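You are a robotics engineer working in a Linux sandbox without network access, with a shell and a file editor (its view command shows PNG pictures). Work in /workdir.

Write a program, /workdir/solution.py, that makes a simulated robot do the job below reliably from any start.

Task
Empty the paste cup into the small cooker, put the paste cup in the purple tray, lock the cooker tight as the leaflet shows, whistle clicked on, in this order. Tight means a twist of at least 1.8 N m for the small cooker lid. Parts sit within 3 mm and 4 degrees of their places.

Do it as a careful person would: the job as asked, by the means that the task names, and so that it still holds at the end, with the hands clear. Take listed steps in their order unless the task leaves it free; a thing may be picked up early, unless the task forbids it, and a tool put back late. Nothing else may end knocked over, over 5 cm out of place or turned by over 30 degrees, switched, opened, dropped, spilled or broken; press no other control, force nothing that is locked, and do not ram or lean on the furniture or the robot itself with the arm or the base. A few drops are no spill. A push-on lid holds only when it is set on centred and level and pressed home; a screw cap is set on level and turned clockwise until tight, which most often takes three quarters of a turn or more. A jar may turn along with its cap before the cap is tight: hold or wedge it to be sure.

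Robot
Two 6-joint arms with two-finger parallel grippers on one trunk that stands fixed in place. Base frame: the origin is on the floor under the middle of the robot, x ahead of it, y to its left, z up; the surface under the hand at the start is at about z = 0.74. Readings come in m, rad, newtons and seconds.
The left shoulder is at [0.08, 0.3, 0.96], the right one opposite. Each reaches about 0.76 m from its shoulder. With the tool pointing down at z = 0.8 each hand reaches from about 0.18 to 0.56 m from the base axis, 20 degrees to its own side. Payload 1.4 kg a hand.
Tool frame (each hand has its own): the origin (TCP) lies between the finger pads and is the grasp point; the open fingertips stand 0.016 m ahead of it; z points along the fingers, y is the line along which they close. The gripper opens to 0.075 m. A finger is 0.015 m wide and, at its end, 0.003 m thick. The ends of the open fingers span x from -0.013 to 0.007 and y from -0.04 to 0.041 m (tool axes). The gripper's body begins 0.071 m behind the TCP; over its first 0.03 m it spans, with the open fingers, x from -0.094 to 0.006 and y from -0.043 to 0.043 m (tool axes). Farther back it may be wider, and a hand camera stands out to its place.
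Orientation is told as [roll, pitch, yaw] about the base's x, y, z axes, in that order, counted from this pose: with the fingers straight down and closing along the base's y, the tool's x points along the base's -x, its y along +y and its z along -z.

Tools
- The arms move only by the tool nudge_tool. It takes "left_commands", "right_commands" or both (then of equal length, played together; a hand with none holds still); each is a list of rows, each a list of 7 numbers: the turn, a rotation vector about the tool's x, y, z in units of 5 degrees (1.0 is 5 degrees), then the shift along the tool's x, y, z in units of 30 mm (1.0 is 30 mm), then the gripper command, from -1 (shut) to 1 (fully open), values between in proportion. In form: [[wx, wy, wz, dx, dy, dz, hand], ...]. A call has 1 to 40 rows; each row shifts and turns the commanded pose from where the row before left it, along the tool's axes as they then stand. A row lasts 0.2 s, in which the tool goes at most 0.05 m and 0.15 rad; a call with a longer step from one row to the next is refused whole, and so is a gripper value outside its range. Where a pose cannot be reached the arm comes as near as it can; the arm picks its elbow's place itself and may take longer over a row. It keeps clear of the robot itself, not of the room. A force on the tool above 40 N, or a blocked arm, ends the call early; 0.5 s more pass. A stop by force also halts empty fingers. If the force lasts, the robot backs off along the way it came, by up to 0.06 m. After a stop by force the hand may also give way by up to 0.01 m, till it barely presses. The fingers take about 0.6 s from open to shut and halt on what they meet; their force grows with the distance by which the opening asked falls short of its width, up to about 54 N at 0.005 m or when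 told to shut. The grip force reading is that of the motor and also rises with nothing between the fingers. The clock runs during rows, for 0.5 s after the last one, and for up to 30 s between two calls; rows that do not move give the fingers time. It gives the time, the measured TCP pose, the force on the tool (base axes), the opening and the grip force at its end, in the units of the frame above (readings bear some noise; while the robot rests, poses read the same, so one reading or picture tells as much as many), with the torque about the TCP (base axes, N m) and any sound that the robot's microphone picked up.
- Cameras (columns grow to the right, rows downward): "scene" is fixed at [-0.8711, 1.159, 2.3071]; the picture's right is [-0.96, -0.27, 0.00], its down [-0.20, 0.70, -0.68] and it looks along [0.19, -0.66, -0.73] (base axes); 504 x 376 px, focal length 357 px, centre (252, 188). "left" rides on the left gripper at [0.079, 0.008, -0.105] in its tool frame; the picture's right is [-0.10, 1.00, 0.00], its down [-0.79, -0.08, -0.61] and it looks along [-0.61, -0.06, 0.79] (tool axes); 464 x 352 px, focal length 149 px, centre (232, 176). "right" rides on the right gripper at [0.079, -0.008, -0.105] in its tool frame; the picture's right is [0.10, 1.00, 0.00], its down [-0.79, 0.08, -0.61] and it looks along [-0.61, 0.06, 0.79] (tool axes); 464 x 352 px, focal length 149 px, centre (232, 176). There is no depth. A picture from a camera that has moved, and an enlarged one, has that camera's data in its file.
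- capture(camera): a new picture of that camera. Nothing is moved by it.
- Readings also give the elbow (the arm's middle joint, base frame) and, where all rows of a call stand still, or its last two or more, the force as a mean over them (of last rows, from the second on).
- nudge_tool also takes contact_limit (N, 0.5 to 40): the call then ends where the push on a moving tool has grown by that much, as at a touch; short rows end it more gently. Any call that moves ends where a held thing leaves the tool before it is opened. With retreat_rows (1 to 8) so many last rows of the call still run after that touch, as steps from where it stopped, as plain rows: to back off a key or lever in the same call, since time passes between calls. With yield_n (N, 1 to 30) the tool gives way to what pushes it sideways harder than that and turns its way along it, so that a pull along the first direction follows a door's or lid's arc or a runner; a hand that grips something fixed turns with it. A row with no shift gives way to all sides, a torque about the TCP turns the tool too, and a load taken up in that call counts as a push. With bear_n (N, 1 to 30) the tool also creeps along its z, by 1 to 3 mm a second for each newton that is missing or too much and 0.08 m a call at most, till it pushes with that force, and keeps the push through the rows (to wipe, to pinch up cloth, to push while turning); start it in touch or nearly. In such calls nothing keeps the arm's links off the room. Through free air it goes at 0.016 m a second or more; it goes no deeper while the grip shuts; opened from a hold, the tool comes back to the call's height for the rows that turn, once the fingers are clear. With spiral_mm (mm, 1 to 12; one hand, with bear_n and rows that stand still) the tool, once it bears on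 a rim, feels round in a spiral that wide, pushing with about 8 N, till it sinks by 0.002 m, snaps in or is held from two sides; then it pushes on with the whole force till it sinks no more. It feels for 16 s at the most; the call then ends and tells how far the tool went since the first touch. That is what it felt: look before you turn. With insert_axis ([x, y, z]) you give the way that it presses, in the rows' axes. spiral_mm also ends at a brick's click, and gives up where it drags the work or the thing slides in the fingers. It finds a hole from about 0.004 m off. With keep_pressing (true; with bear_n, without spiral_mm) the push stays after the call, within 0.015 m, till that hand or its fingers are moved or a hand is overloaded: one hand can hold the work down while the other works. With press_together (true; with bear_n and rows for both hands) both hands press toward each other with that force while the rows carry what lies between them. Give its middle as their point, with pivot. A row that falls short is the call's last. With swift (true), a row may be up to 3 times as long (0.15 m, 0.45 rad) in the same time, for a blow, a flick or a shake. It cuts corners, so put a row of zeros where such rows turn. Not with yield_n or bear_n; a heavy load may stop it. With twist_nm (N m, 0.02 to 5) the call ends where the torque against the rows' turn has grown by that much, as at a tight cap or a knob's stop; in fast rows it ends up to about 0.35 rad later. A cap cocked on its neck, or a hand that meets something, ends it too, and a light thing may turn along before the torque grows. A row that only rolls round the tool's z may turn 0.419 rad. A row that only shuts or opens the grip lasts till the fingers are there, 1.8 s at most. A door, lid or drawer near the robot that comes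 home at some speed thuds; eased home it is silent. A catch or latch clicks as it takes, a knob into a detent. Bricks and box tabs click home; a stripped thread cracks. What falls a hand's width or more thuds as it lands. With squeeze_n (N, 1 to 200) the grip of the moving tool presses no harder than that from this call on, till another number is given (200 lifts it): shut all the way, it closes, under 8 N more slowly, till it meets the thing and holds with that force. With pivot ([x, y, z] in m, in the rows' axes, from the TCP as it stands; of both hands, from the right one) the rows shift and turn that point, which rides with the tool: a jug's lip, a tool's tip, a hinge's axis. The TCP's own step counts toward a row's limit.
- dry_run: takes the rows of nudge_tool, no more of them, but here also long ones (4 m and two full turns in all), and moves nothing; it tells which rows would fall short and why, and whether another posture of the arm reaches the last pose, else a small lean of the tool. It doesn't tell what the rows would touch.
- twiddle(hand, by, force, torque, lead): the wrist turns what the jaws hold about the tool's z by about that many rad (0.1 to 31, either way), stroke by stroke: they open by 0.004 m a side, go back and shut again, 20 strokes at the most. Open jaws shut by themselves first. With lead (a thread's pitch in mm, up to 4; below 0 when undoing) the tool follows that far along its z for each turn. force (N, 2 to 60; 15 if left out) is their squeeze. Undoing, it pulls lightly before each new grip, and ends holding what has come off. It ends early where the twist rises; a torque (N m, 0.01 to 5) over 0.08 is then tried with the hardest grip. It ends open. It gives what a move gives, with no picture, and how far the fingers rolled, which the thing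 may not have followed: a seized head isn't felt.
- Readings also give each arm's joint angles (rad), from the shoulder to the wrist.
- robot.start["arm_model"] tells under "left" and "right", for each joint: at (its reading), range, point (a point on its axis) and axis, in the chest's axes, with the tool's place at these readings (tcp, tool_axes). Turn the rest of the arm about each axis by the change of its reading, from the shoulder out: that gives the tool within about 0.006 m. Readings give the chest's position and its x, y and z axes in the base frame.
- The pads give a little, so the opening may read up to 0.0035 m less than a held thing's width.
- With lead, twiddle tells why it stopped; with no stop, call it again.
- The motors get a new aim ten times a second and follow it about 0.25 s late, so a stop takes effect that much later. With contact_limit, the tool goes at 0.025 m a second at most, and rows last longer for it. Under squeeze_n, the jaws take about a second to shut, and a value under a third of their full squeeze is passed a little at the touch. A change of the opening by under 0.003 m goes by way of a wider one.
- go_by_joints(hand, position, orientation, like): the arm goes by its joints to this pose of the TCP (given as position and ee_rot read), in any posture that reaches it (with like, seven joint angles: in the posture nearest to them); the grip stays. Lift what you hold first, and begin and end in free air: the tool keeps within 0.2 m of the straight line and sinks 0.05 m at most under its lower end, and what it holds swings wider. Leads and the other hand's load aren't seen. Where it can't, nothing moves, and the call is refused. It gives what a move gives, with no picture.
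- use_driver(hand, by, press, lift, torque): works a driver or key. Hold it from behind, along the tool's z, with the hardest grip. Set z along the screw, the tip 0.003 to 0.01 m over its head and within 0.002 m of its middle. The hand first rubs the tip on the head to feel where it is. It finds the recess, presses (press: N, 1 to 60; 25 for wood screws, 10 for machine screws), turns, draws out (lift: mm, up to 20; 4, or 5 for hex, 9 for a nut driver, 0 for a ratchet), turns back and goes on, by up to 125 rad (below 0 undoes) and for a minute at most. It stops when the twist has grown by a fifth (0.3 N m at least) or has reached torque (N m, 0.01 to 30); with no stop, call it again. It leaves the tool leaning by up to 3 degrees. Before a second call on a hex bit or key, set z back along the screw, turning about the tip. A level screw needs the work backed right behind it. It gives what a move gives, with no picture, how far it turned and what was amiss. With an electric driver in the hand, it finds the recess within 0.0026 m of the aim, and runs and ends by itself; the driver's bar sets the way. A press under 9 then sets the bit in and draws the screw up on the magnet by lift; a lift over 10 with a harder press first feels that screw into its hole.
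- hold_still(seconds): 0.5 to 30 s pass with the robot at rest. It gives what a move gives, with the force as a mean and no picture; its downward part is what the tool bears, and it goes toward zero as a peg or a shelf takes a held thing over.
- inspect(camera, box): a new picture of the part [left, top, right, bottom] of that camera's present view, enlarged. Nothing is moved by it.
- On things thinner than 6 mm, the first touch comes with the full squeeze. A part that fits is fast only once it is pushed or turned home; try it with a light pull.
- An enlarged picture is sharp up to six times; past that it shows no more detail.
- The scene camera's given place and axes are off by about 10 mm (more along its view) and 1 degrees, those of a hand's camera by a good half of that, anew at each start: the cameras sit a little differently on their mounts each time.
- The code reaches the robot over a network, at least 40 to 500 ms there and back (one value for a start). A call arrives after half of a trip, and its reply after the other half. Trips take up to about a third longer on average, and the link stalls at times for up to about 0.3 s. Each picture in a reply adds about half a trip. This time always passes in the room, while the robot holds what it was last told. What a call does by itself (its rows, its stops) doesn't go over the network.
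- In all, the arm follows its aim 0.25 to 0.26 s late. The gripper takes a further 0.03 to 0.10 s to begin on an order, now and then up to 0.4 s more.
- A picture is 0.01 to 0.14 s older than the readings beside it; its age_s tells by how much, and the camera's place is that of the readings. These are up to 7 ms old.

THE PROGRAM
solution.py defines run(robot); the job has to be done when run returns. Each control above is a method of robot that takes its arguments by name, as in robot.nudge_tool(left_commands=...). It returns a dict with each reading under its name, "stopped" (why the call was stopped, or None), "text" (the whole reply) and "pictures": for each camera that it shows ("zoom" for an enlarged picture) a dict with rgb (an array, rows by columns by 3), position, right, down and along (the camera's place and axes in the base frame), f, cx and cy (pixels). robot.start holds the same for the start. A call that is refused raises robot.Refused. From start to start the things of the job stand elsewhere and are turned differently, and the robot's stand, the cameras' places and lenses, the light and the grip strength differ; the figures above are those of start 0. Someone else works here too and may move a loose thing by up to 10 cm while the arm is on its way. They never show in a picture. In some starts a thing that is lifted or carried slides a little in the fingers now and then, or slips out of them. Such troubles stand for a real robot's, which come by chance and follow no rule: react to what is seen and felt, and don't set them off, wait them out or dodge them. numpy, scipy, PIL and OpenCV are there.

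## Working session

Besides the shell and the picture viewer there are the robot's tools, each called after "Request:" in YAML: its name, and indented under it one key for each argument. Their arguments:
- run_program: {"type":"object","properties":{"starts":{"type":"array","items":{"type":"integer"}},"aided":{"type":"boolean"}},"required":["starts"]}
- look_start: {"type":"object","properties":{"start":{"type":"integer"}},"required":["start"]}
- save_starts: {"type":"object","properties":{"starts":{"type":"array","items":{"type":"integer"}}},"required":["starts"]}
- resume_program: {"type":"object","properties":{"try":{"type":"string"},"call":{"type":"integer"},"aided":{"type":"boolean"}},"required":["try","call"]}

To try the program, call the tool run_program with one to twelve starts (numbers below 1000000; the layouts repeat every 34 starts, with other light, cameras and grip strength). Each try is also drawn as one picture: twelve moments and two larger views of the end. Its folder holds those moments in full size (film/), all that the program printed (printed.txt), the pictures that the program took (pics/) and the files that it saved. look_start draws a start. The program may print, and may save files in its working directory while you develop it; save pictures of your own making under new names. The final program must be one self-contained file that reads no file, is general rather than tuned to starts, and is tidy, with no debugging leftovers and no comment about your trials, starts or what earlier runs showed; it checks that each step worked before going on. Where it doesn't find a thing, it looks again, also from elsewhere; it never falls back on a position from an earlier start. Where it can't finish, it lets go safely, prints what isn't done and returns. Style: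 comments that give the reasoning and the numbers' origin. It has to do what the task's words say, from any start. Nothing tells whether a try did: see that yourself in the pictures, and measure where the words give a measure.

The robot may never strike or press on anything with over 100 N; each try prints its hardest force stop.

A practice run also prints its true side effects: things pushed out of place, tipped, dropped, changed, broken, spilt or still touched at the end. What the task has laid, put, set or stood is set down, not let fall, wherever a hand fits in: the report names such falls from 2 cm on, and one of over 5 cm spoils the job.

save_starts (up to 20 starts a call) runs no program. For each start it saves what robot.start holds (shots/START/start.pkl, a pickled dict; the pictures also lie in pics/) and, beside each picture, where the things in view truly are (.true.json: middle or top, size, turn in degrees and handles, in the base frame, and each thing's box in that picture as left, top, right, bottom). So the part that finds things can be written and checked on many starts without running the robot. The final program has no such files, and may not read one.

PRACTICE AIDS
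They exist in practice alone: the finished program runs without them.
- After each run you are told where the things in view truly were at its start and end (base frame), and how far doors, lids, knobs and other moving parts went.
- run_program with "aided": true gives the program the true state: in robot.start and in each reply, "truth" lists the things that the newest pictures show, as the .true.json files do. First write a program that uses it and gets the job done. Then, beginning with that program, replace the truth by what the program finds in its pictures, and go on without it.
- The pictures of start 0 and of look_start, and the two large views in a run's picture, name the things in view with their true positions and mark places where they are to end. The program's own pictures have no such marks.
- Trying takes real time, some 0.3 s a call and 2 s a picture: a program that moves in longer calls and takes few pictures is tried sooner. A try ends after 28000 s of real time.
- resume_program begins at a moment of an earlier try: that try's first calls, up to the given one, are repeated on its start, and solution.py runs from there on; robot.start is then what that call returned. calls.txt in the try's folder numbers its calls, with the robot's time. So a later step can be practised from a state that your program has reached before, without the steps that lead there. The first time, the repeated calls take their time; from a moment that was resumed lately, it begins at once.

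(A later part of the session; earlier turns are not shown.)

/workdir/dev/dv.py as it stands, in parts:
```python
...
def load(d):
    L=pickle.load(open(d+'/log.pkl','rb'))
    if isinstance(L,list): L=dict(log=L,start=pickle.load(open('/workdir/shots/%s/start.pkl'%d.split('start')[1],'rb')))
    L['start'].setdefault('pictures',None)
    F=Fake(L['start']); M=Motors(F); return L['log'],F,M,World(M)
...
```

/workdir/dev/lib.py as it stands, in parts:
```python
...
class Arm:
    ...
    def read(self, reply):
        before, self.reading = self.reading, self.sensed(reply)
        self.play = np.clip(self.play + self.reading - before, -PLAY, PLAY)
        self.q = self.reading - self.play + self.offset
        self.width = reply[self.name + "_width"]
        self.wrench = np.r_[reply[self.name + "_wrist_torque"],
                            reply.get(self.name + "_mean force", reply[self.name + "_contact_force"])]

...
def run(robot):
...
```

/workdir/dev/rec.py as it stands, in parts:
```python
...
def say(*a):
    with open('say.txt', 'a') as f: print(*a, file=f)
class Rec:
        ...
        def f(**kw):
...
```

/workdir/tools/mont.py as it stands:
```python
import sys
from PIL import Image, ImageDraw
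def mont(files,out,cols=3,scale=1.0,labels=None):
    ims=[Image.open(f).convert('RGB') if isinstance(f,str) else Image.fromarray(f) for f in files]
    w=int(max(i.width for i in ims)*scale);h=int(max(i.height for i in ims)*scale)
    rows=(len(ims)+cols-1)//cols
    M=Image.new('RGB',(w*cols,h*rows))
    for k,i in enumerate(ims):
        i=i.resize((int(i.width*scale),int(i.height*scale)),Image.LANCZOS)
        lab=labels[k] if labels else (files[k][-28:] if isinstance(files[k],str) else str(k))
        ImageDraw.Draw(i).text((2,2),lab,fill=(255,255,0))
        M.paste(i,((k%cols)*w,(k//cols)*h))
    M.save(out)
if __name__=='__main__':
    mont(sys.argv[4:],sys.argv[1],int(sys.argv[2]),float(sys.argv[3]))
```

Request:
run_program:
  starts: [30,31,32,33,0,4,7,10]
  aided: true

```text
start 30: the program ran to its end; ended at 640 s after 103 calls; force stops 0; side effects: none; picture: runs/042_start30/film.png
truly, at the start (base frame, m): paste cup middle [0.379, -0.274, 0.776], turned -89.0 degrees; small cooker middle [0.459, -0.107, 0.794], turned 150.0 degrees; kanji tray top [0.45, 0.262, 0.744], turned 72.0 degrees; gasket middle [0.397, 0.279, 0.757], turned 72.0 degrees; small cooker lid middle [0.459, -0.415, 0.765], turned 180.0 degrees; red-topped whistle middle [0.512, 0.179, 0.759], turned -108.0 degrees; purple tray middle [0.45, 0.262, 0.747], turned 72.0 degrees; leaflet middle [0.737, -0.135, 0.873], turned -90.0 degrees
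truly, at the end (base frame, m): paste cup middle [0.379, -0.274, 0.776], turned -89.0 degrees; small cooker middle [0.46, -0.108, 0.794], turned 150.0 degrees; kanji tray top [0.45, 0.262, 0.744], turned 72.0 degrees; gasket middle [0.508, -0.134, 0.848], turned 32.0 degrees; small cooker lid middle [0.445, -0.142, 0.863], turned -174.0 degrees; red-topped whistle middle [0.512, 0.179, 0.759], turned -108.0 degrees; purple tray middle [0.45, 0.262, 0.747], turned 72.0 degrees
Trouble: dropped.
Trouble: not found: gasket.
Trouble: not found: gasket.
Trouble: not found: gasket.
Trouble: dropped.
Trouble: not found: lid.
Trouble: not found: lid.
Trouble: not found: lid.
All steps are done.

start 31: the program ran to its end; ended at 663 s after 139 calls; force stops 0; side effects: none; picture: runs/042_start31/film.png
truly, at the start (base frame, m): paste cup middle [0.437, -0.22, 0.776], turned -101.0 degrees; small cooker middle [0.509, -0.057, 0.794], turned 150.0 degrees; kanji tray top [0.476, 0.295, 0.744], turned -9.0 degrees; gasket middle [0.485, 0.349, 0.757], turned -9.0 degrees; small cooker lid middle [0.496, -0.372, 0.765], turned -175.0 degrees; red-topped whistle middle [0.403, 0.221, 0.759], turned 171.0 degrees; purple tray middle [0.476, 0.295, 0.747], turned -9.0 degrees; leaflet middle [0.787, -0.085, 0.873], turned -90.0 degrees
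truly, at the end (base frame, m): paste cup middle [0.436, -0.221, 0.776], turned -101.0 degrees; small cooker middle [0.509, -0.058, 0.794], turned 150.0 degrees; gasket middle [0.624, -0.159, 0.807], turned -128.0 degrees; small cooker lid middle [0.449, -0.165, 0.807], turned 163.0 degrees; red-topped whistle middle [0.403, 0.221, 0.759], turned 171.0 degrees; purple tray middle [0.476, 0.295, 0.747], turned -9.0 degrees
Trouble: dropped.
Trouble: not found: gasket.
Trouble: not found: gasket.
Trouble: not found: gasket.
Trouble: dropped.
Trouble: not found: lid.
Trouble: not found: lid.
Trouble: the lid is not where it was.
Trouble: no grasp leads on with the whistle.
Trouble: not found: lid.
Trouble: not found: lid.
Trouble: the lid is not where it was.
All steps are done.

start 32: the program ran to its end; ended at 607 s after 107 calls; force stops 0; side effects: none; picture: runs/042_start32/film.png
truly, at the start (base frame, m): paste cup middle [0.466, -0.221, 0.776], turned -169.0 degrees; small cooker middle [0.548, -0.072, 0.794], turned 3.0 degrees; kanji tray top [0.556, 0.258, 0.744], turned -77.0 degrees; gasket middle [0.609, 0.27, 0.757], turned -77.0 degrees; small cooker lid middle [0.529, -0.492, 0.765], turned 73.0 degrees; red-topped whistle middle [0.46, 0.298, 0.759], turned 103.0 degrees; purple tray middle [0.556, 0.258, 0.747], turned -77.0 degrees
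truly, at the end (base frame, m): paste cup middle [0.466, -0.221, 0.776], turned -169.0 degrees; small cooker middle [0.548, -0.072, 0.794], turned 3.0 degrees; kanji tray top [0.556, 0.258, 0.744], turned -77.0 degrees; gasket middle [0.517, -0.035, 0.85], turned -109.0 degrees; small cooker lid middle [0.538, -0.032, 0.875], turned 41.0 degrees
Trouble: dropped.
Trouble: not found: gasket.
Trouble: not found: gasket.
Trouble: not found: gasket.
Trouble: dropped.
Trouble: not found: lid.
Trouble: not found: lid.
Trouble: not found: lid.
All steps are done.

start 33: the program ran to its end; ended at 604 s after 112 calls; force stops 0; side effects: none; picture: runs/042_start33/film.png
truly, at the start (base frame, m): paste cup middle [0.402, -0.157, 0.776], turned -7.0 degrees; small cooker middle [0.479, 0.023, 0.794], turned 176.0 degrees; kanji tray top [0.509, 0.32, 0.744], turned -86.0 degrees; gasket middle [0.564, 0.324, 0.757], turned -86.0 degrees; small cooker lid middle [0.483, -0.323, 0.765], turned -176.0 degrees; red-topped whistle middle [0.42, 0.374, 0.759], turned 94.0 degrees; purple tray middle [0.509, 0.32, 0.747], turned -86.0 degrees
truly, at the end (base frame, m): paste cup middle [0.402, -0.163, 0.776], turned -4.0 degrees; small cooker middle [0.479, 0.023, 0.794], turned 177.0 degrees; gasket middle [0.534, 0.023, 0.85], turned -100.0 degrees; small cooker lid middle [0.457, -0.108, 0.804], turned -172.0 degrees; purple tray middle [0.509, 0.32, 0.747], turned -86.0 degrees
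Trouble: dropped.
Trouble: not found: gasket.
Trouble: not found: gasket.
Trouble: not found: gasket.
Trouble: dropped.
Trouble: not found: lid.
Trouble: not found: lid.
Trouble: not found: lid.
All steps are done.

start 0: the program ran to its end; ended at 569 s after 100 calls; force stops 0; side effects: none; picture: runs/042_start0/film.png
truly, at the start (base frame, m): paste cup middle [0.437, -0.315, 0.776], turned -90.0 degrees; small cooker middle [0.509, -0.157, 0.794], turned 150.0 degrees; kanji tray top [0.491, 0.119, 0.744], turned -93.0 degrees; gasket middle [0.546, 0.115, 0.757], turned -93.0 degrees; small cooker lid middle [0.468, -0.527, 0.765], turned -145.0 degrees; red-topped whistle middle [0.41, 0.184, 0.759], turned 87.0 degrees; purple tray middle [0.491, 0.119, 0.747], turned -93.0 degrees; leaflet middle [0.787, -0.185, 0.873], turned -90.0 degrees
truly, at the end (base frame, m): paste cup middle [0.436, -0.313, 0.776], turned -89.0 degrees; small cooker middle [0.509, -0.157, 0.794], turned 150.0 degrees; kanji tray top [0.491, 0.119, 0.744], turned -93.0 degrees; gasket middle [0.583, -0.112, 0.814], turned -131.0 degrees; small cooker lid middle [0.514, -0.336, 0.803], turned -157.0 degrees; red-topped whistle middle [0.41, 0.184, 0.759], turned 87.0 degrees
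Trouble: dropped.
Trouble: not found: gasket.
Trouble: not found: gasket.
Trouble: no grasp leads on with the gasket.
Trouble: dropped.
Trouble: not found: lid.
Trouble: not found: lid.
Trouble: not found: lid.
All steps are done.

start 4: the program ran to its end; ended at 584 s after 103 calls; force stops 0; side effects: none; picture: runs/042_start4/film.png
truly, at the start (base frame, m): paste cup middle [0.378, -0.295, 0.776], turned -91.0 degrees; small cooker middle [0.459, -0.107, 0.794], turned 150.0 degrees; kanji tray top [0.444, 0.246, 0.744], turned -171.0 degrees; gasket middle [0.453, 0.192, 0.757], turned -171.0 degrees; small cooker lid middle [0.454, -0.471, 0.765], turned 176.0 degrees; red-topped whistle middle [0.49, 0.34, 0.759], turned 9.0 degrees; purple tray middle [0.444, 0.246, 0.747], turned -171.0 degrees; leaflet middle [0.737, -0.135, 0.873], turned -90.0 degrees
truly, at the end (base frame, m): paste cup middle [0.378, -0.295, 0.776], turned -91.0 degrees; small cooker middle [0.459, -0.108, 0.794], turned 150.0 degrees; kanji tray top [0.444, 0.246, 0.744], turned -171.0 degrees; gasket middle [0.512, -0.126, 0.85], turned 177.0 degrees; small cooker lid middle [0.388, -0.201, 0.806], turned 161.0 degrees; red-topped whistle middle [0.49, 0.34, 0.759], turned 9.0 degrees; purple tray middle [0.444, 0.246, 0.747], turned -171.0 degrees
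Trouble: dropped.
Trouble: not found: gasket.
Trouble: not found: gasket.
Trouble: not found: gasket.
Trouble: dropped.
Trouble: not found: lid.
Trouble: not found: lid.
Trouble: not found: lid.
All steps are done.

start 7: the program ran to its end; ended at 659 s after 120 calls; force stops 0; side effects: none; picture: runs/042_start7/film.png
truly, at the start (base frame, m): paste cup middle [0.443, -0.171, 0.776], turned -85.0 degrees; small cooker middle [0.503, -0.011, 0.794], turned 153.0 degrees; gasket middle [0.483, 0.397, 0.757], turned 101.0 degrees; small cooker lid middle [0.501, -0.331, 0.765], turned 176.0 degrees; red-topped whistle middle [0.632, 0.365, 0.759], turned -79.0 degrees; purple tray middle [0.537, 0.408, 0.747], turned 101.0 degrees
truly, at the end (base frame, m): paste cup middle [0.443, -0.171, 0.776], turned -85.0 degrees; small cooker middle [0.503, -0.011, 0.794], turned 153.0 degrees; kanji tray top [0.537, 0.408, 0.744], turned 101.0 degrees; gasket middle [0.551, -0.038, 0.848], turned 133.0 degrees; small cooker lid middle [0.444, -0.088, 0.828], turned -178.0 degrees; red-topped whistle middle [0.632, 0.365, 0.759], turned -79.0 degrees; purple tray middle [0.537, 0.408, 0.747], turned 101.0 degrees
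Trouble: dropped.
Trouble: not found: gasket.
Trouble: not found: gasket.
Trouble: not found: gasket.
Trouble: dropped.
Trouble: not found: lid.
Trouble: not found: lid.
Trouble: not found: lid.
All steps are done.

start 10: the program ran to its end; ended at 420 s after 159 calls; force stops 0; side effects: none; picture: runs/042_start10/film.png
truly, at the start (base frame, m): paste cup middle [0.395, -0.183, 0.776], turned -85.0 degrees; small cooker middle [0.459, -0.007, 0.794], turned 150.0 degrees; kanji tray top [0.452, 0.349, 0.744], turned -171.0 degrees; gasket middle [0.461, 0.295, 0.757], turned -171.0 degrees; small cooker lid middle [0.527, -0.431, 0.765], turned 18.0 degrees; red-topped whistle middle [0.498, 0.442, 0.759], turned 9.0 degrees; purple tray middle [0.452, 0.349, 0.747], turned -171.0 degrees; leaflet middle [0.737, -0.035, 0.873], turned -90.0 degrees
truly, at the end (base frame, m): paste cup middle [0.395, -0.183, 0.776], turned -85.0 degrees; small cooker middle [0.459, -0.007, 0.794], turned 150.0 degrees; kanji tray top [0.452, 0.349, 0.744], turned -171.0 degrees; small cooker lid middle [0.443, -0.033, 0.863], turned 178.0 degrees; red-topped whistle middle [0.506, -0.035, 0.891], turned -43.0 degrees; purple tray middle [0.452, 0.349, 0.747], turned -171.0 degrees
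Trouble: dropped.
Trouble: dropped.
Trouble: dropped.
Trouble: not found: whistle.
Trouble: not found: whistle.
Trouble: not found: whistle.
All steps are done.
```

```bash
cd /workdir; for s in 30 31 32 33 0 4 7 10; do echo "== $s"; grep -E "DROP|TRUTH|RESULT" runs/042_start$s/say.txt | cut -c1-150; done; ls runs/042_start30/film | head -20
```

```text
== 30
 18  38.3  DROP gasket high (0.511,-0.135,0.897) rel pot (0.000,-0.000,0.157)
 55 301.2 TRUTH gasket ([0.508, -0.134, 0.848], 'tilt', 0, 'yaw', 32.0, [0.845, 0.851]) pot (0.506,-0.134,0.740)
RESULT gasket False
 65 339.3  DROP lid high (0.511,-0.134,0.890) rel pot (0.000,0.001,0.150)
102 620.1 TRUTH lid ([0.445, -0.142, 0.863], 'tilt', 0, 'yaw', -174.0, [0.838, 0.888]) pot (0.507,-0.135,0.740)
RESULT lid False
== 31
 15  42.1      DROP gasket travel 0.47 (0.575,-0.130,1.044) rel pot (0.017,-0.047,0.304)
 52 277.9 TRUTH gasket ([0.621, -0.153, 0.809], 'tilt', 57, 'yaw', -127.0, [0.723, 0.894]) pot (0.556,-0.084,0.740)
RESULT gasket False
 68 319.8   DROP lid hover (0.560,-0.084,0.858) rel pot (0.003,0.001,0.119)
105 549.8 TRUTH lid ([0.449, -0.165, 0.807], 'tilt', 52, 'yaw', 163.0, [0.681, 0.932]) pot (0.556,-0.085,0.740)
RESULT lid False
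137 647.0 TRUTH whistle ([0.403, 0.221, 0.759], 'tilt', 0, 'yaw', 171.0, [0.744, 0.775]) pot (0.556,-0.085,0.740)
RESULT whistle False
== 32
 17  36.1    DROP gasket travel 0.91 (0.505,-0.058,0.900) rel pot (0.011,0.015,0.159)
 55 271.6 TRUTH gasket ([0.504, -0.056, 0.851], 'tilt', 5, 'yaw', -113.0, [0.84, 0.862]) pot (0.494,-0.075,0.740)
RESULT gasket False
 66 311.7  DROP lid high (0.490,-0.074,0.885) rel pot (-0.003,0.001,0.145)
106 587.9 TRUTH lid ([0.538, -0.032, 0.875], 'tilt', 34, 'yaw', 41.0, [0.759, 0.991]) pot (0.494,-0.075,0.740)
RESULT lid False
== 33
 16  34.1  DROP gasket high (0.534,0.022,0.898) rel pot (-0.004,0.003,0.158)
 58 278.6 TRUTH gasket ([0.532, 0.023, 0.85], 'tilt', 1, 'yaw', -101.0, [0.844, 0.855]) pot (0.533,0.019,0.740)
RESULT gasket False
 69 318.5  DROP lid high (0.536,0.021,0.892) rel pot (0.001,-0.001,0.152)
110 579.4 TRUTH lid ([0.457, -0.108, 0.804], 'tilt', 46, 'yaw', -172.0, [0.686, 0.922]) pot (0.533,0.020,0.740)
RESULT lid False
== 0
 17  35.1    DROP gasket travel 0.53 (0.607,-0.075,0.920) rel pot (0.047,0.110,0.180)
 52 248.7 TRUTH gasket ([0.583, -0.112, 0.814], 'tilt', 65, 'yaw', -131.0, [0.729, 0.899]) pot (0.556,-0.184,0.740)
RESULT gasket False
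 62 277.9    DROP lid travel 0.54 (0.586,-0.315,0.872) rel pot (0.027,-0.130,0.132)
 99 549.9 TRUTH lid ([0.514, -0.336, 0.803], 'tilt', 45, 'yaw', -157.0, [0.687, 0.92]) pot (0.556,-0.184,0.740)
RESULT lid False
== 4
 19  42.1    DROP gasket travel 0.93 (0.514,-0.124,0.902) rel pot (0.005,0.012,0.162)
 55 264.6 TRUTH gasket ([0.511, -0.123, 0.85], 'tilt', 3, 'yaw', 178.0, [0.842, 0.859]) pot (0.506,-0.134,0.740)
RESULT gasket False
 65 301.9  DROP lid high (0.509,-0.136,0.889) rel pot (0.001,-0.000,0.149)
102 563.1 TRUTH lid ([0.388, -0.201, 0.806], 'tilt', 49, 'yaw', 161.0, [0.683, 0.929]) pot (0.506,-0.135,0.740)
RESULT lid False
== 7
 24  58.5  DROP gasket high (0.549,-0.037,0.899) rel pot (-0.002,-0.003,0.159)
 66 315.5 TRUTH gasket ([0.55, -0.038, 0.85], 'tilt', 1, 'yaw', 133.0, [0.845, 0.854]) pot (0.551,-0.036,0.740)
RESULT gasket False
 76 353.2  DROP lid high (0.550,-0.032,0.892) rel pot (-0.002,0.002,0.152)
118 635.3 TRUTH lid ([0.444, -0.088, 0.828], 'tilt', 31, 'yaw', -178.0, [0.714, 0.941]) pot (0.551,-0.036,0.740)
RESULT lid False
== 10
 15  29.3    DROP gasket travel 0.82 (0.517,0.015,0.900) rel pot (0.007,0.050,0.160)
 55 119.8 TRUTH gasket ([0.508, -0.033, 0.848], 'tilt', 180, 'yaw', -137.0, [0.845, 0.851]) pot (0.507,-0.034,0.740)
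RESULT gasket True
 63 145.7     DROP lid travel 0.84 (0.459,-0.411,0.799) rel pot (-0.049,-0.376,0.058)
 99 229.7 TRUTH lid ([0.443, -0.033, 0.863], 'tilt', 0, 'yaw', 178.0, [0.838, 0.888]) pot (0.506,-0.034,0.740)
RESULT lid True
113 260.8  DROP whistle high (0.506,-0.036,0.931) rel pot (0.000,-0.000,0.192)
158 413.1 TRUTH whistle ([0.506, -0.035, 0.891], 'tilt', 0, 'yaw', -43.0, [0.876, 0.907]) pot (0.506,-0.034,0.740)
RESULT whistle False
00_0s.png
01_24s.png
02_47s.png
03_86s.png
04_140s.png
05_193s.png
06_248s.png
07_301s.png
08_358s.png
09_456s.png
10_567s.png
11_640s.png
```

```bash
cd /workdir; python3 - <<'P'
import glob,re,subprocess
fs=[]
for s in (30,31,32,33,0,4,7,10):
    S=open('runs/042_start%d/say.txt'%s).read().splitlines()
    for name in ('gasket','lid' if s!=10 else 'whistle'):
        n=[int(l.split()[0]) for l in S if 'DROP '+name in l][0]
        v=sorted(f for f in glob.glob('runs/042_start%d/v*.jpg'%s) if int(f[-7:-4])>n)
        fs.append((name,v[0]))
print(fs)
subprocess.run(['python3','tools/mont.py','tmp/drop_g.png','4','0.5']+[f for n,f in fs if n=='gasket'])
subprocess.run(['python3','tools/mont.py','tmp/drop_l.png','4','0.5']+[f for n,f in fs if n!='gasket'])
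P
```

```text
[('gasket', 'runs/042_start30/v025.jpg'), ('lid', 'runs/042_start30/v072.jpg'), ('gasket', 'runs/042_start31/v022.jpg'), ('lid', 'runs/042_start31/v075.jpg'), ('gasket', 'runs/042_start32/v023.jpg'), ('lid', 'runs/042_start32/v073.jpg'), ('gasket', 'runs/042_start33/v023.jpg'), ('lid', 'runs/042_start33/v076.jpg'), ('gasket', 'runs/042_start0/v024.jpg'), ('lid', 'runs/042_start0/v068.jpg'), ('gasket', 'runs/042_start4/v025.jpg'), ('lid', 'runs/042_start4/v072.jpg'), ('gasket', 'runs/042_start7/v031.jpg'), ('lid', 'runs/042_start7/v083.jpg'), ('gasket', 'runs/042_start10/v022.jpg'), ('whistle', 'runs/042_start10/v121.jpg')]
```

View /workdir/tmp/drop_g.png

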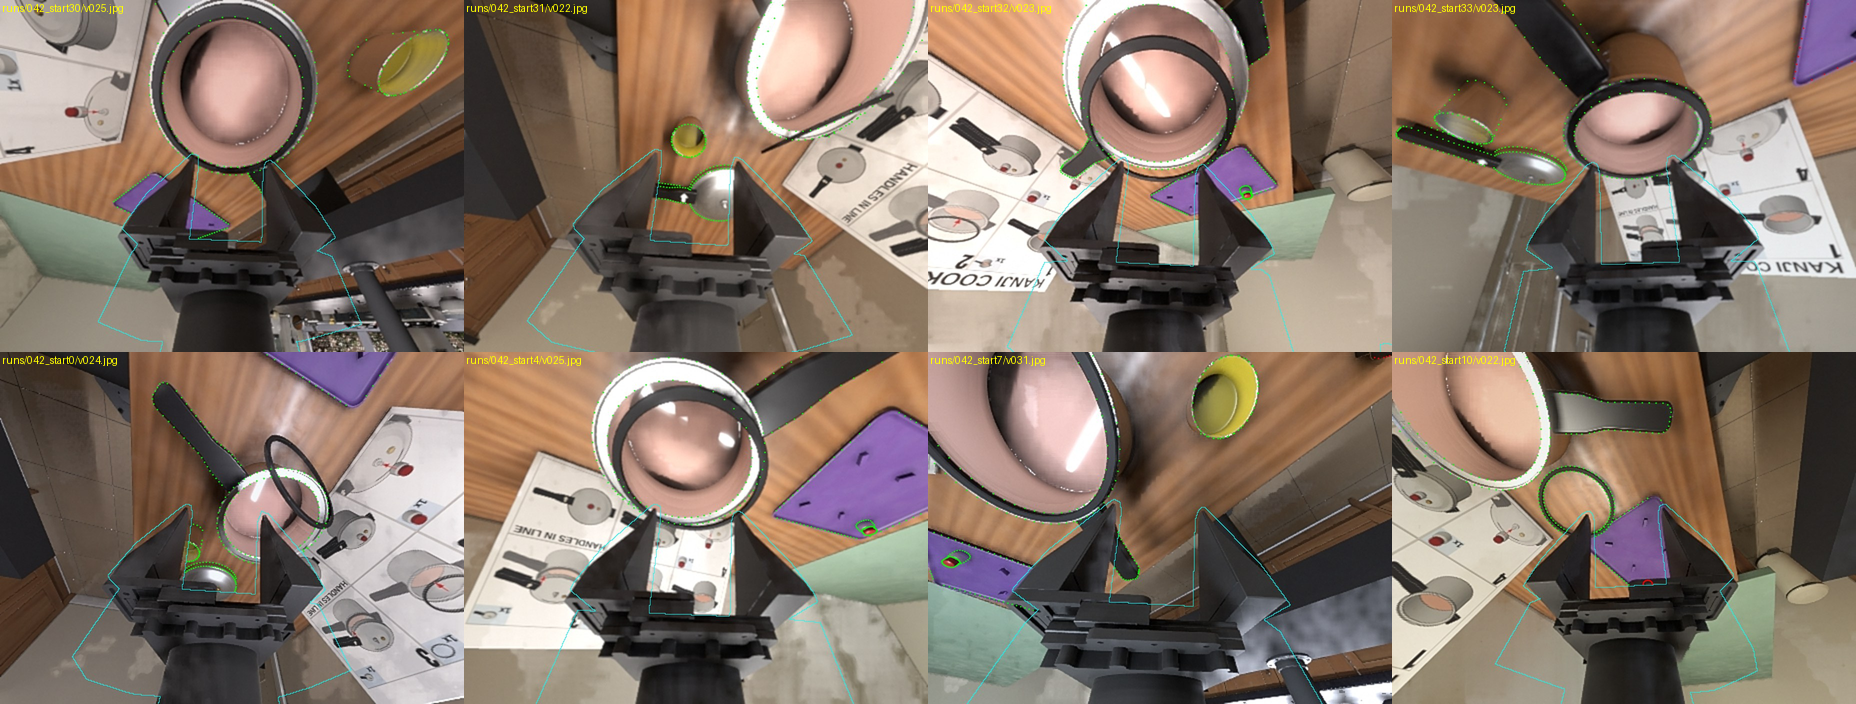

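View /workdir/tmp/drop_l.png

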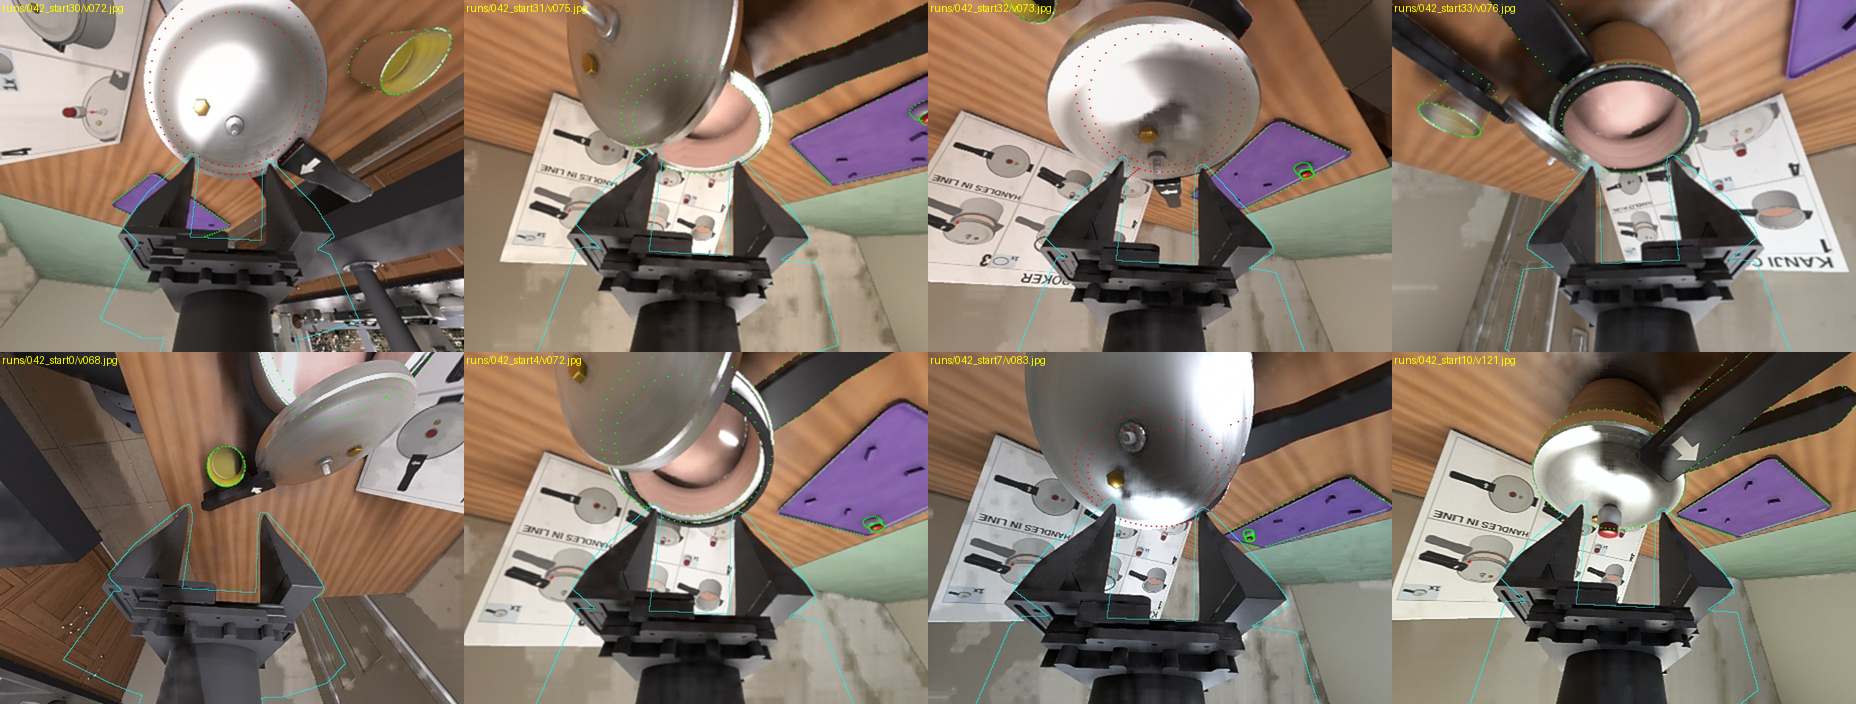

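```bash
cd /workdir; for f in 031_start10 031_start4 031_start5 038_start15 038_start16 041_start15 041_start27; do echo "=== $f"; grep -v -E "^\s*[0-9]+ +[0-9.]+ +(\+|MISS|adjust|settled|detect)" runs/$f/say.txt | grep -B7 "LOST" | grep -v "^--" | cut -c1-125; done | head -110; ls -d runs/03[1-9]* runs/04[01]* | wc -l
```

```text
=== 031_start10
161 374.9   straight l to(0.423,0.026,0.866) miss(1.3,-0.6,-0.0) rot(-0.4,0.2,0.0)
162 376.2   jaws l 0 -> 38.6
163 378.9   straight l to(0.424,0.025,0.924) miss(4.0,0.2,-3.7) rot(-0.1,-0.2,-0.0)
163 378.9  carry lid 
    TEXT left joints allow a turn about the tool's z of: [3.142, -1.047]
    TEXT stopped in row 12 (left hand): the held thing left the tool; the commanded pose is now the measured one
164 382.4     TROUBLE the arm was stopped: stopped in row 12 (left hand): the held thing left the tool; the commanded pose is
164 382.4 LOST lid (0.522,-0.036,0.910)
=== 031_start4
 16  36.6   straight r to(0.380,-0.290,0.847) miss(-0.1,-0.1,0.7) rot(0.0,-0.0,-0.1)
 18  41.1  travel l (0.299,0.480,1.081) t20 miss(0.1,-0.1,-0.2,0.1,0.0,-0.2)
 19  48.6  travel r (0.493,-0.096,0.909) t53 miss(-0.3,-0.7,0.5,-0.0,1.0,-0.6)
 20  53.4  travel l (0.564,0.107,1.004) t44 miss(0.1,-0.1,-0.0,0.2,0.2,-0.0)
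    TEXT right joints allow a turn about the tool's z of: [0.873, -3.316]
    TEXT stopped in row 33 (right hand): the held thing left the tool; the commanded pose is now the measured one
 29  88.6   TROUBLE the arm was stopped: stopped in row 33 (right hand): the held thing left the tool; the commanded pose is 
 29  88.6 LOST cup (0.506,-0.084,0.871)
=== 031_start5
 75 187.4   travel r (0.459,-0.522,0.884) t20 miss(-0.1,-0.1,-0.3,0.2,-0.2,0.1)
 77 190.5   straight r to(0.459,-0.520,0.820) miss(-0.6,-0.1,1.6) rot(-0.4,0.1,-0.0)
 79 193.2   straight r to(0.458,-0.521,0.771) miss(-0.9,-1.0,-0.7) rot(-0.1,-0.2,0.4)
 80 194.6   jaws r 0 -> 38.8
    TEXT right joints allow a turn about the tool's z of: [1.745, -2.443]
    TEXT stopped in row 10 (right hand): the held thing left the tool; the commanded pose is now the measured one
 81 197.3     TROUBLE the arm was stopped: stopped in row 10 (right hand): the held thing left the tool; the commanded pose i
 81 197.3 LOST lid (0.539,-0.614,0.820)
 96 247.2   travel r (0.467,-0.522,0.877) t19 miss(0.1,0.6,-0.0,-0.0,0.1,-0.0)
 98 250.2   straight r to(0.462,-0.523,0.821) miss(1.1,0.2,-1.7) rot(0.1,0.2,-0.1)
100 252.7   straight r to(0.463,-0.524,0.772) miss(0.6,-1.1,-0.3) rot(0.0,-0.0,-0.0)
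101 254.1   jaws r 0 -> 38.7
    TEXT right joints allow a turn about the tool's z of: [1.745, -2.443]
    TEXT stopped in row 10 (right hand): the held thing left the tool; the commanded pose is now the measured one
102 256.9     TROUBLE the arm was stopped: stopped in row 10 (right hand): the held thing left the tool; the commanded pose i
102 256.9 LOST lid (0.544,-0.616,0.820)
=== 038_start15
 17  44.1   straight l to(0.448,-0.179,0.850) miss(-0.1,1.7,-10.7) rot(-0.1,1.1,-0.0)
 18  44.1   INSECURE cup (-2.0,-0.8,57.3) w56.0
 18  44.1   set_down cup 
 18  44.1    carry cup 
    TEXT left joints allow a turn about the tool's z of: [2.094, -2.094]
    TEXT stopped in row 1 (left hand): the held thing left the tool; the commanded pose is now the measured one
 19  47.1       TROUBLE stopped in row 1 (left hand): the held thing left the tool; the commanded pose is now the measured on
 19  47.1 LOST cup (0.428,-0.161,0.745)
 62 189.8   travel l (0.462,0.381,0.881) t38 miss(0.2,0.1,-0.6,0.3,-0.3,0.4)
 64 194.9   straight l to(0.460,0.380,0.790) miss(-0.3,-1.8,-3.0) rot(-0.0,0.4,-0.2)
 66 197.9   straight l to(0.460,0.380,0.770) miss(-1.4,-1.3,-2.2) rot(-0.1,0.4,-0.1)
 69 202.4   jaws l 0 -> 6.0
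    TEXT left joints allow a turn about the tool's z of: [1.92, -2.269]
    TEXT stopped in row 9 (left hand): the held thing left the tool; the commanded pose is now the measured one
 70 205.1     TROUBLE stopped in row 9 (left hand): the held thing left the tool; the commanded pose is now the measured one
 70 205.1 LOST gasket (0.471,0.306,0.813)
111 320.6  lower lid goal:pot  left
113 325.9   straight r to(0.458,-0.044,0.894) miss(2.1,1.1,3.8) rot(-0.1,-0.6,0.4)
117 332.8   sink 25.3 lid rel(-1.0,-0.1,103.0) l3.0 y36.3 F(-2.8,-0.3,-2.0) lead(0.0,1.8,-0.2,0.2,-0.0,0.1) 
118 334.8  lean -0.0 lid rel(-1.8,-0.8,98.2) l3.5 y36.2 F(-2.4,-2.2,-0.7) 
119 336.6  jaws r 46 -> 45.5 lid rel(-2.0,-1.0,98.1) l3.5 y36.1
121 340.1  jaws r 0 -> 0.0 lid rel(-1.9,-0.8,98.7) l3.5 y36.1
121 340.1  TROUBLE the lid has left the hand
121 340.1 LOST lid (0.557,-0.033,0.838)
=== 038_start16
 48 144.2   travel r (0.458,0.177,0.885) t38 miss(0.2,0.4,-1.5,0.7,0.1,0.1)
 50 148.9   straight r to(0.459,0.172,0.791) miss(-0.5,-2.5,-2.0) rot(0.3,0.2,-0.0)
 52 151.5   straight r to(0.459,0.173,0.771) miss(0.0,-1.9,-1.0) rot(-0.1,0.3,0.3)
 53 153.1   jaws r 0 -> 6.6
    TEXT right joints allow a turn about the tool's z of: [1.745, -2.443]
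    TEXT stopped in row 9 (right hand): the held thing left the tool; the commanded pose is now the measured one
 54 155.6     TROUBLE stopped in row 9 (right hand): the held thing left the tool; the commanded pose is now the measured one
 54 155.6 LOST gasket (0.502,0.107,0.800)
209 512.1   straight r to(0.527,0.112,0.764) miss(-1.5,-1.8,-3.0) rot(0.0,0.6,0.0)
214 518.6   jaws r 0 -> 26.9
215 521.5   straight r to(0.526,0.111,0.820) miss(0.6,-1.8,-5.4) rot(0.0,0.3,-0.1)
216 521.5  carry whistle 
    TEXT right joints allow a turn about the tool's z of: [2.094, -2.094]
    TEXT stopped in row 11 (right hand): the held thing left the tool; the commanded pose is now the measured one
217 525.3     TROUBLE stopped in row 11 (right hand): the held thing left the tool; the commanded pose is now the measured on
217 525.3 LOST whistle (0.562,-0.056,0.901)
=== 041_start15
 53 156.1   travel l (0.460,0.380,0.881) t37 miss(0.0,0.0,-0.4,0.7,0.1,-0.2)
 55 161.0   straight l to(0.461,0.380,0.790) miss(0.0,-1.1,-2.8) rot(0.0,0.3,-0.1)
 57 163.9   straight l to(0.462,0.379,0.771) miss(-1.5,-0.5,-2.3) rot(0.1,0.4,-0.1)
 59 167.0   jaws l 0 -> 6.2
    TEXT left joints allow a turn about the tool's z of: [1.92, -2.269]
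    TEXT stopped in row 10 (left hand): the held thing left the tool; the commanded pose is now the measured one
 60 170.1     TROUBLE stopped in row 10 (left hand): the held thing left the tool; the commanded pose is now the measured one
 60 170.1 LOST gasket (0.470,0.304,0.817)
=== 041_start27
 90 221.2   jaws r 0 -> 38.6
 91 224.0   straight r to(0.442,-0.338,0.831) miss(-1.4,0.1,-1.9) rot(0.6,0.0,-0.1)
 91 224.0  carry lid 
 92 229.5   travel l (0.300,0.481,1.084) t20 miss(0.1,-0.3,-0.5,0.1,0.0,0.1)
    TEXT right joints allow a turn about the tool's z of: [0.873, -3.316]
    TEXT stopped in row 13 (right hand): the held thing left the tool; the commanded pose is now the measured one
 93 233.8     TROUBLE stopped in row 13 (right hand): the held thing left the tool; the commanded pose is now the measured on
 93 233.8 LOST lid (0.592,-0.289,0.950)
36
```

```bash
cd /workdir; cat dev/t_lying.py dev/t_moved.py dev/lay.py | head -120; ls runs/042_start30/*.pkl; python3 - <<'P'
import pickle
L=pickle.load(open('/workdir/runs/042_start32/log.pkl','rb'))
print(L['log'][-1]['truth']['small cooker lid'])
P
```

```text
"detect with stances on logged pictures: python3 dev/t_lying.py rundir step from to thing"
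import sys; sys.path[:0]=['/workdir/dev']
from replay import *
import copy
def test(d,a,lo,hi,name,show=True):
    ims=[]; done=set()
    def hook(W,e,t,ok):
        if not lo<=e['n']<=hi or e['n'] in done or NAMES[name] not in e['fresh']: return
        done.add(e['n']); w={x.name:x for x in W.things}[name]
        if w.holder() and e['truth'][NAMES[name]]['foot_top_z'][0]>.76: return
        st,cov,par=W.state(),W.cov.copy(),w.parent; w.pose=w.parent=None; w.handled=True; W.note=None; t0=time.time()
        ok=W.detect(e['pic'],w); o=e['truth'][NAMES[name]]
        s='%d %s%s %s tilt %s'%(e['n'],e['h'][0],'z' if e['box'] else ' ','+' if ok else '-',o['tilt'])
        if ok:
            c=place(w.world(),np.array([[0,0,w.skin[:,2].max()/2]]))[0]; s+=' l%.0f err%s dir %.0f (%s)'%(lean(w.world())/DEG,np.round((c-o['centre'])*1e3,1),np.arctan2(*w.world()[1::-1,2])/DEG,o['yaw'])
            if e['box']: ims.append(overlay(W,e['pic'],e['cam']['rgb'],[w],1))
        print(s," ".join("%.2f,%.2f,%d"%x for x in W.scores),W.note and "| %.2f/%.2f"%W.note[0][0],'%.1fs'%(time.time()-t0))
        w.parent=par; W.set_state(st); W.cov=cov; w.handled=False
    replay(d,a,hi,hook=hook,quiet=True)
    if ims and show: mont(ims,'/workdir/tmp/m.png',3,1)
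if __name__=='__main__':
    A=sys.argv[1:]; d='/workdir/runs/'+A[0]; test(d,[n for n,s in steps(d) if s==A[1]][0],int(A[2]),int(A[3]),A[4])
import pickle, numpy as np, glob, re, sys
N={'lid':'small cooker lid','cup':'paste cup','gasket':'gasket','whistle':'red-topped whistle'}
for d in sorted(sum((glob.glob('/workdir/runs/'+p) for p in sys.argv[1:]),[])):
    try: S=[l for l in open(d+'/say.txt').read().splitlines() if l[:3].strip().isdigit() and len(l.split())>2]; L=pickle.load(open(d+'/log.pkl','rb'))
    except Exception: continue
    held={}; cur=None; on=None
    for l in S:
        w=l.split(); n=int(w[0])
        if w[2]=='pick': cur=N[w[4]]
        if w[2]=='jaws' and w[4]=='0': on=cur
        if on: held.setdefault(on,set()).add(n)
        if w[2]=='release' or w[2]=='LOST': on=None
    last={o['name']:(0,o) for o in L['start'].get('truth',[])}
    for e in L['log']:
        for k in e.get('fresh',[]):
            o=e['truth'][k]
            if k in last and 'centre' in o:
                n,p=last[k]; m=np.array(o['centre'])-p['centre']
                if np.hypot(*m[:2])>.015 and abs(m[2])<.004 and o['foot_top_z'][0]<.756 and not any(n<=s<=e['n'] for s in held.get(k,())):
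                    ctx=[l.split()[2:5] for l in S if int(l[:3])<e['n'] and l.split()[2] in('pick','carry','survey','empty_cup','tighten','look_at','recover')]
                    print(d[-12:],k,n,e['n'],np.round(m*1e3),o['yaw']-p['yaw'],ctx[-1:])
            last[k]=e['n'],o
"true layouts as World objects"
import json
from dv import *
def layout(s):
    T={}
    for c in ('scene','left','right'):
        for o in json.load(open(f'/workdir/shots/{s}/pics/000_{c}.true.json'))['things']: T[o['name']]=o
    F=Fake(pickle.load(open(f'/workdir/shots/{s}/start.pkl','rb'))); M=Motors(F); W=World(M)
    for t in W.things: t.pose=true_pose(T,t.name)
    if W.leaflet.pose is None:
        c=T['small cooker']['centre']; W.leaflet.pose=upright(c[0]+0.28-0.0965,c[1]-0.03,.74,0)
    if W.whistle.pose is None: W.whistle.pose=W.tray.pose@shift(-.06,-.08,.004)
    W.posts.pose=upright(*origin(W.gasket.pose)[:2],TABLE,heading(W.tray.pose)+45*DEG)
    x=W.leaflet.pose[0,3]; W.area=((x-.33,W.lid.pose[1,3]-.03),(x-.05,W.tray.pose[1,3]))
    return M,W,Planner(W)
runs/042_start30/log.pkl
runs/042_start30/state000.pkl
runs/042_start30/state007.pkl
runs/042_start30/state055.pkl
{'name': 'small cooker lid', 'centre': [0.538, -0.032, 0.875], 'size': [0.304, 0.179, 0.05], 'yaw': 41.0, 'tilt': 34, 'foot_top_z': [0.759, 0.991]}
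```

```bash
cd /workdir; cat dev/replay.py dev/dv.py | head -110
```

```text
"replay.py rundir from to [things] [-v n,n]: the vision again on logged pictures; from must be a step start"
import sys,re; sys.path[:0]=['/workdir/dev']
from dv import *
def restore(d,n,M,W):
    S=pickle.load(open(d+'/state%03d.pkl'%n,'rb')); W.cov,W.area=S['cov'],S['area']; by={x.name:x for x in (*W.things,*M.arms)}
    for a,x in zip(M.arms,S['arms']): a.__dict__.update(x)
    T=S['things']
    if len(T)==7: T=T[:6]+[(None,None,False,0,[])]+T[6:]; W.cov=np.insert(np.insert(W.cov,[36]*6,0,0),[36]*6,0,1)
    for t,(t.pose,p,t.hidden,t.weight,t.spots,*more) in zip(W.things,T): t.parent=by.get(p); t.handled,t.full=more or (False,False)
SKIP=None
def steps(d): return [(int(m[1]),m[2]) for m in re.finditer(r'^ *(\d+) +[\d.]+ (survey|empty_cup|stow_cup|seat_gasket|set_lid|tighten|click_whistle)',open(d+'/say.txt').read(),re.M)]
def replay(d,a,b,names=None,show=(),hook=None,quiet=False):
    L=pickle.load(open(d+'/log.pkl','rb')); pics={e['n']:e for e in L['log']}
    L['start']['pictures']=None; F=Fake(L['start']); M=Motors(F); W=World(M); P=Planner(W); a and restore(d,a,M,W); by={t.name:t for t in W.things}; ims=[]; out=[]
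    moves=dict(L.get('moves',[])); text=open(d+'/say.txt').read().splitlines(); picking=None; pushed=False
    if not a:
        for e in L['log'][:2]: at(F,M,e); W.calibrate(M.arms[e['h']=='right'])
        W.leaflet.pose=true_pose(L['log'][-1]['truth'],'leaflet')
    for l in text:
        m=re.match(r' *(\d+) +[\d.]+ +(.*)',l)
        if not m: continue
        n,w=int(m[1]),m[2].split()
        if n<a or n>b or not w: continue
        for k in sorted(moves):
            if k<=n:
                r=moves.pop(k)
                if k>a: M.take({**r,'text':''})
        if w[0]=='pick': picking=by[w[2]]
        if w[0]=='LOST': t=by[w[1]]; t.pose=t.parent=None
        if w[0]=='lower' and w[1]=='lid': W.gasket.hidden=True
        if w[0]=='jaws' and w[2]=='0' and picking:
            arm=M.arms[w[1]=='r']; t=picking; t.handled=True; picking=None; tools=P.holds[t].tools.reshape(-1,4,4); here=invert(t.world())@arm.tool()
            tool=tools[np.argmin(length(difference(here,tools)*[1,1,1,5,5,5]))]
            if 'moves' in L: grip=invert(here); grip=shift(y=-(grip@tool)[1,3])@grip
            else: grip=invert(invert(t.world())@shift(z=.002*(t is W.gasket))@t.world()@tool)
            W.put(t,arm.tool()@grip,slip(1.8,1,.6),arm)
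        if w[0]=='push': pushed=True
        if w[0]=='look_at' and pushed: pushed=False; W.loosen(W.pot,spread(0,3,3,0)); W.put(W.lid,W.pot.world()@upright(0,0,LID_SEAT,0),spread(.5,3,1,1),W.pot)
        if w[0]=='release':
            t=by[w[1]]; sup=by.get(w[2]) if len(w)>2 else None
            if sup is None: W.put(t,upright(*origin(t.world())[:2],W.floor(t.world()),heading(t.world())),spread(.3,3,4,.5))
            else: W.put(t,t.world(),spread(2,2,2,2),sup)
        if w[0] in('+','MISS') and n>a and n in pics:
            e=pics[n]; t=by[w[2]]; arm=M.arms[e['h']=='right']
            if 'pic' not in e:
                for x in pics.values(): x.pop('pic',None)
                at(F,M,e); e['pic']=W.shoot(arm)
            if SKIP and SKIP(W,e,t): continue
            W.note=None; W.scores=''; t0=time.time(); ok=W.find(e['pic'],t); T=true_pose(e['truth'],t.name) if NAMES[t.name] in e['fresh'] else None
            if hook: hook(W,e,t,ok)
            if n in show: ims=[x for x in ims if x[0]!=n]+[(n,overlay(W,e['pic'],e['cam']['rgb'],[x for x in W.things[1:6] if not x.hidden]))]
            if names and t.name not in names: continue
            o=''
            if t.pose is not None and T is not None:
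                sup=W.lid if t is W.whistle else W.pot; S=true_pose(e['truth'],sup.name); er=(origin(t.world())-origin(T))*1e3
                low=place(t.world(),t.skin)[:,2].min(); er[2]=(low-T[2,3])*1e3
                o='err(%.1f,%.1f,%.1f) l%.1f/%s'%(*er,lean(t.world())/DEG,e['truth'][NAMES[t.name]].get('tilt'))+(' y%.1f'%(wrap(2*(heading(t.world())-heading(T)))/DEG/2) if t.turns else '')
                if t is not sup and length(origin(T-S)[:2])<.03: o+=' REL(%.1f,%.1f)'%tuple(er[:2]-origin(sup.world()-S)[:2]*1e3)
            out.append('%d %s %s %s%s s%.1f %s %s'%(n,'+' if ok else 'MISS',e['h'][0],t.name,'*' if t.holder() else '',0 if t.pose is None else W.visible(e['pic'],t,t.world())[1],o,'' if W.note is None else ' '.join('%.2f/%.2f'%x for x in W.note[0])+' !%d'%W.note[1])+' %s %.1fs'%(W.scores,time.time()-t0))
            if not quiet: print(out[-1],flush=True)
    if ims: mont([x[1] for x in ims],'/workdir/tmp/m.png',2,.8)
    return out
if __name__=='__main__':
    A=sys.argv[1:]; show=()
    if '-v' in A: i=A.index('-v'); show=[int(x) for x in A[i+1].split(',')]; A=A[:i]
    d='/workdir/runs/'+A[0]; a=int(A[1]) if A[1].isdigit() else [n for n,s in steps(d) if s==A[1]][0]
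    replay(d,a,int(A[2]) if A[2][0]!='+' else a+int(A[2]),A[3].split(',') if len(A)>3 else None,show)
"offline helpers"
import sys,pickle,time; sys.path[:0]=['/workdir/dev','/workdir/tools']
from lib import *
import lib
from mont import mont
np.set_printoptions(precision=4,suppress=True,linewidth=200)
wrap=lambda a:(a+np.pi)%(2*np.pi)-np.pi
NAMES={'tray':'purple tray','lid':'small cooker lid','pot':'small cooker','cup':'paste cup','gasket':'gasket','whistle':'red-topped whistle','leaflet':'leaflet'}
def true_pose(truth,name):
    o=truth.get(NAMES.get(name))
    if o is None: return None
    a=o['yaw']*DEG; off={'pot':0.054,'lid':0.0625}.get(name,0); x,y=o['centre'][0]-off*np.cos(a),o['centre'][1]-off*np.sin(a)
    if name=='leaflet': return upright(x-0.0965,y,.74,0)
    return upright(x,y,o['foot_top_z'][0],a if name in('pot','lid','tray') else 0)
class Fake:
    def __init__(s,start): s.start=start; s.e=None
    def capture(s,**k): return {'pictures':{'x':s.e['cam']}}
    inspect=capture
def load(d):
    L=pickle.load(open(d+'/log.pkl','rb'))
    if isinstance(L,list): L=dict(log=L,start=pickle.load(open('/workdir/shots/%s/start.pkl'%d.split('start')[1],'rb')))
    L['start'].setdefault('pictures',None)
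    F=Fake(L['start']); M=Motors(F); return L['log'],F,M,World(M)
def at(F,M,e): F.e=e; M.take({**e['r'],'text':''})
def dots(im,px,col,s,r=1.0):
    for u,v in px:
        if abs(u)<3000 and abs(v)<3000: cv2.circle(im,(int(round((u*s-.5)*16)),int(round((v*s-.5)*16))),int(r*16),col,-1,cv2.LINE_AA,4)
def overlay(W,pic,rgb,things,s=2,mask=True):
    im=cv2.resize(rgb,None,fx=s,fy=s,interpolation=cv2.INTER_CUBIC)
    if mask:
        m=cv2.resize(np.isinf(pic.free).astype(np.uint8),None,fx=s,fy=s,interpolation=cv2.INTER_NEAREST); im[cv2.morphologyEx(m,cv2.MORPH_GRADIENT,np.ones((2,2)))>0]=(0,255,255)
    for t in things:
        if t.pose is None or not t.edges: continue
        rows,_=W.visible(pic,t,t.world())
        if len(rows): dots(im,pic.project(invert(pic.arm.camera())@t.world(),rows[:,:3])[0],(0,255,0),s)
    return im
def err(t,truth):
    T=true_pose(truth,t.name)
    if t.pose is None or T is None: return '-'
    P=t.world(); d=(origin(P)-origin(T))*1e3; a=wrap(heading(P)-heading(T))/DEG
    if t.name=='tray': a=(a+90)%180-90
    return '%s(%.1f,%.1f,%.1f%s)'%(t.name[:3],*d,',%.1f'%a if t.turns else '')
```

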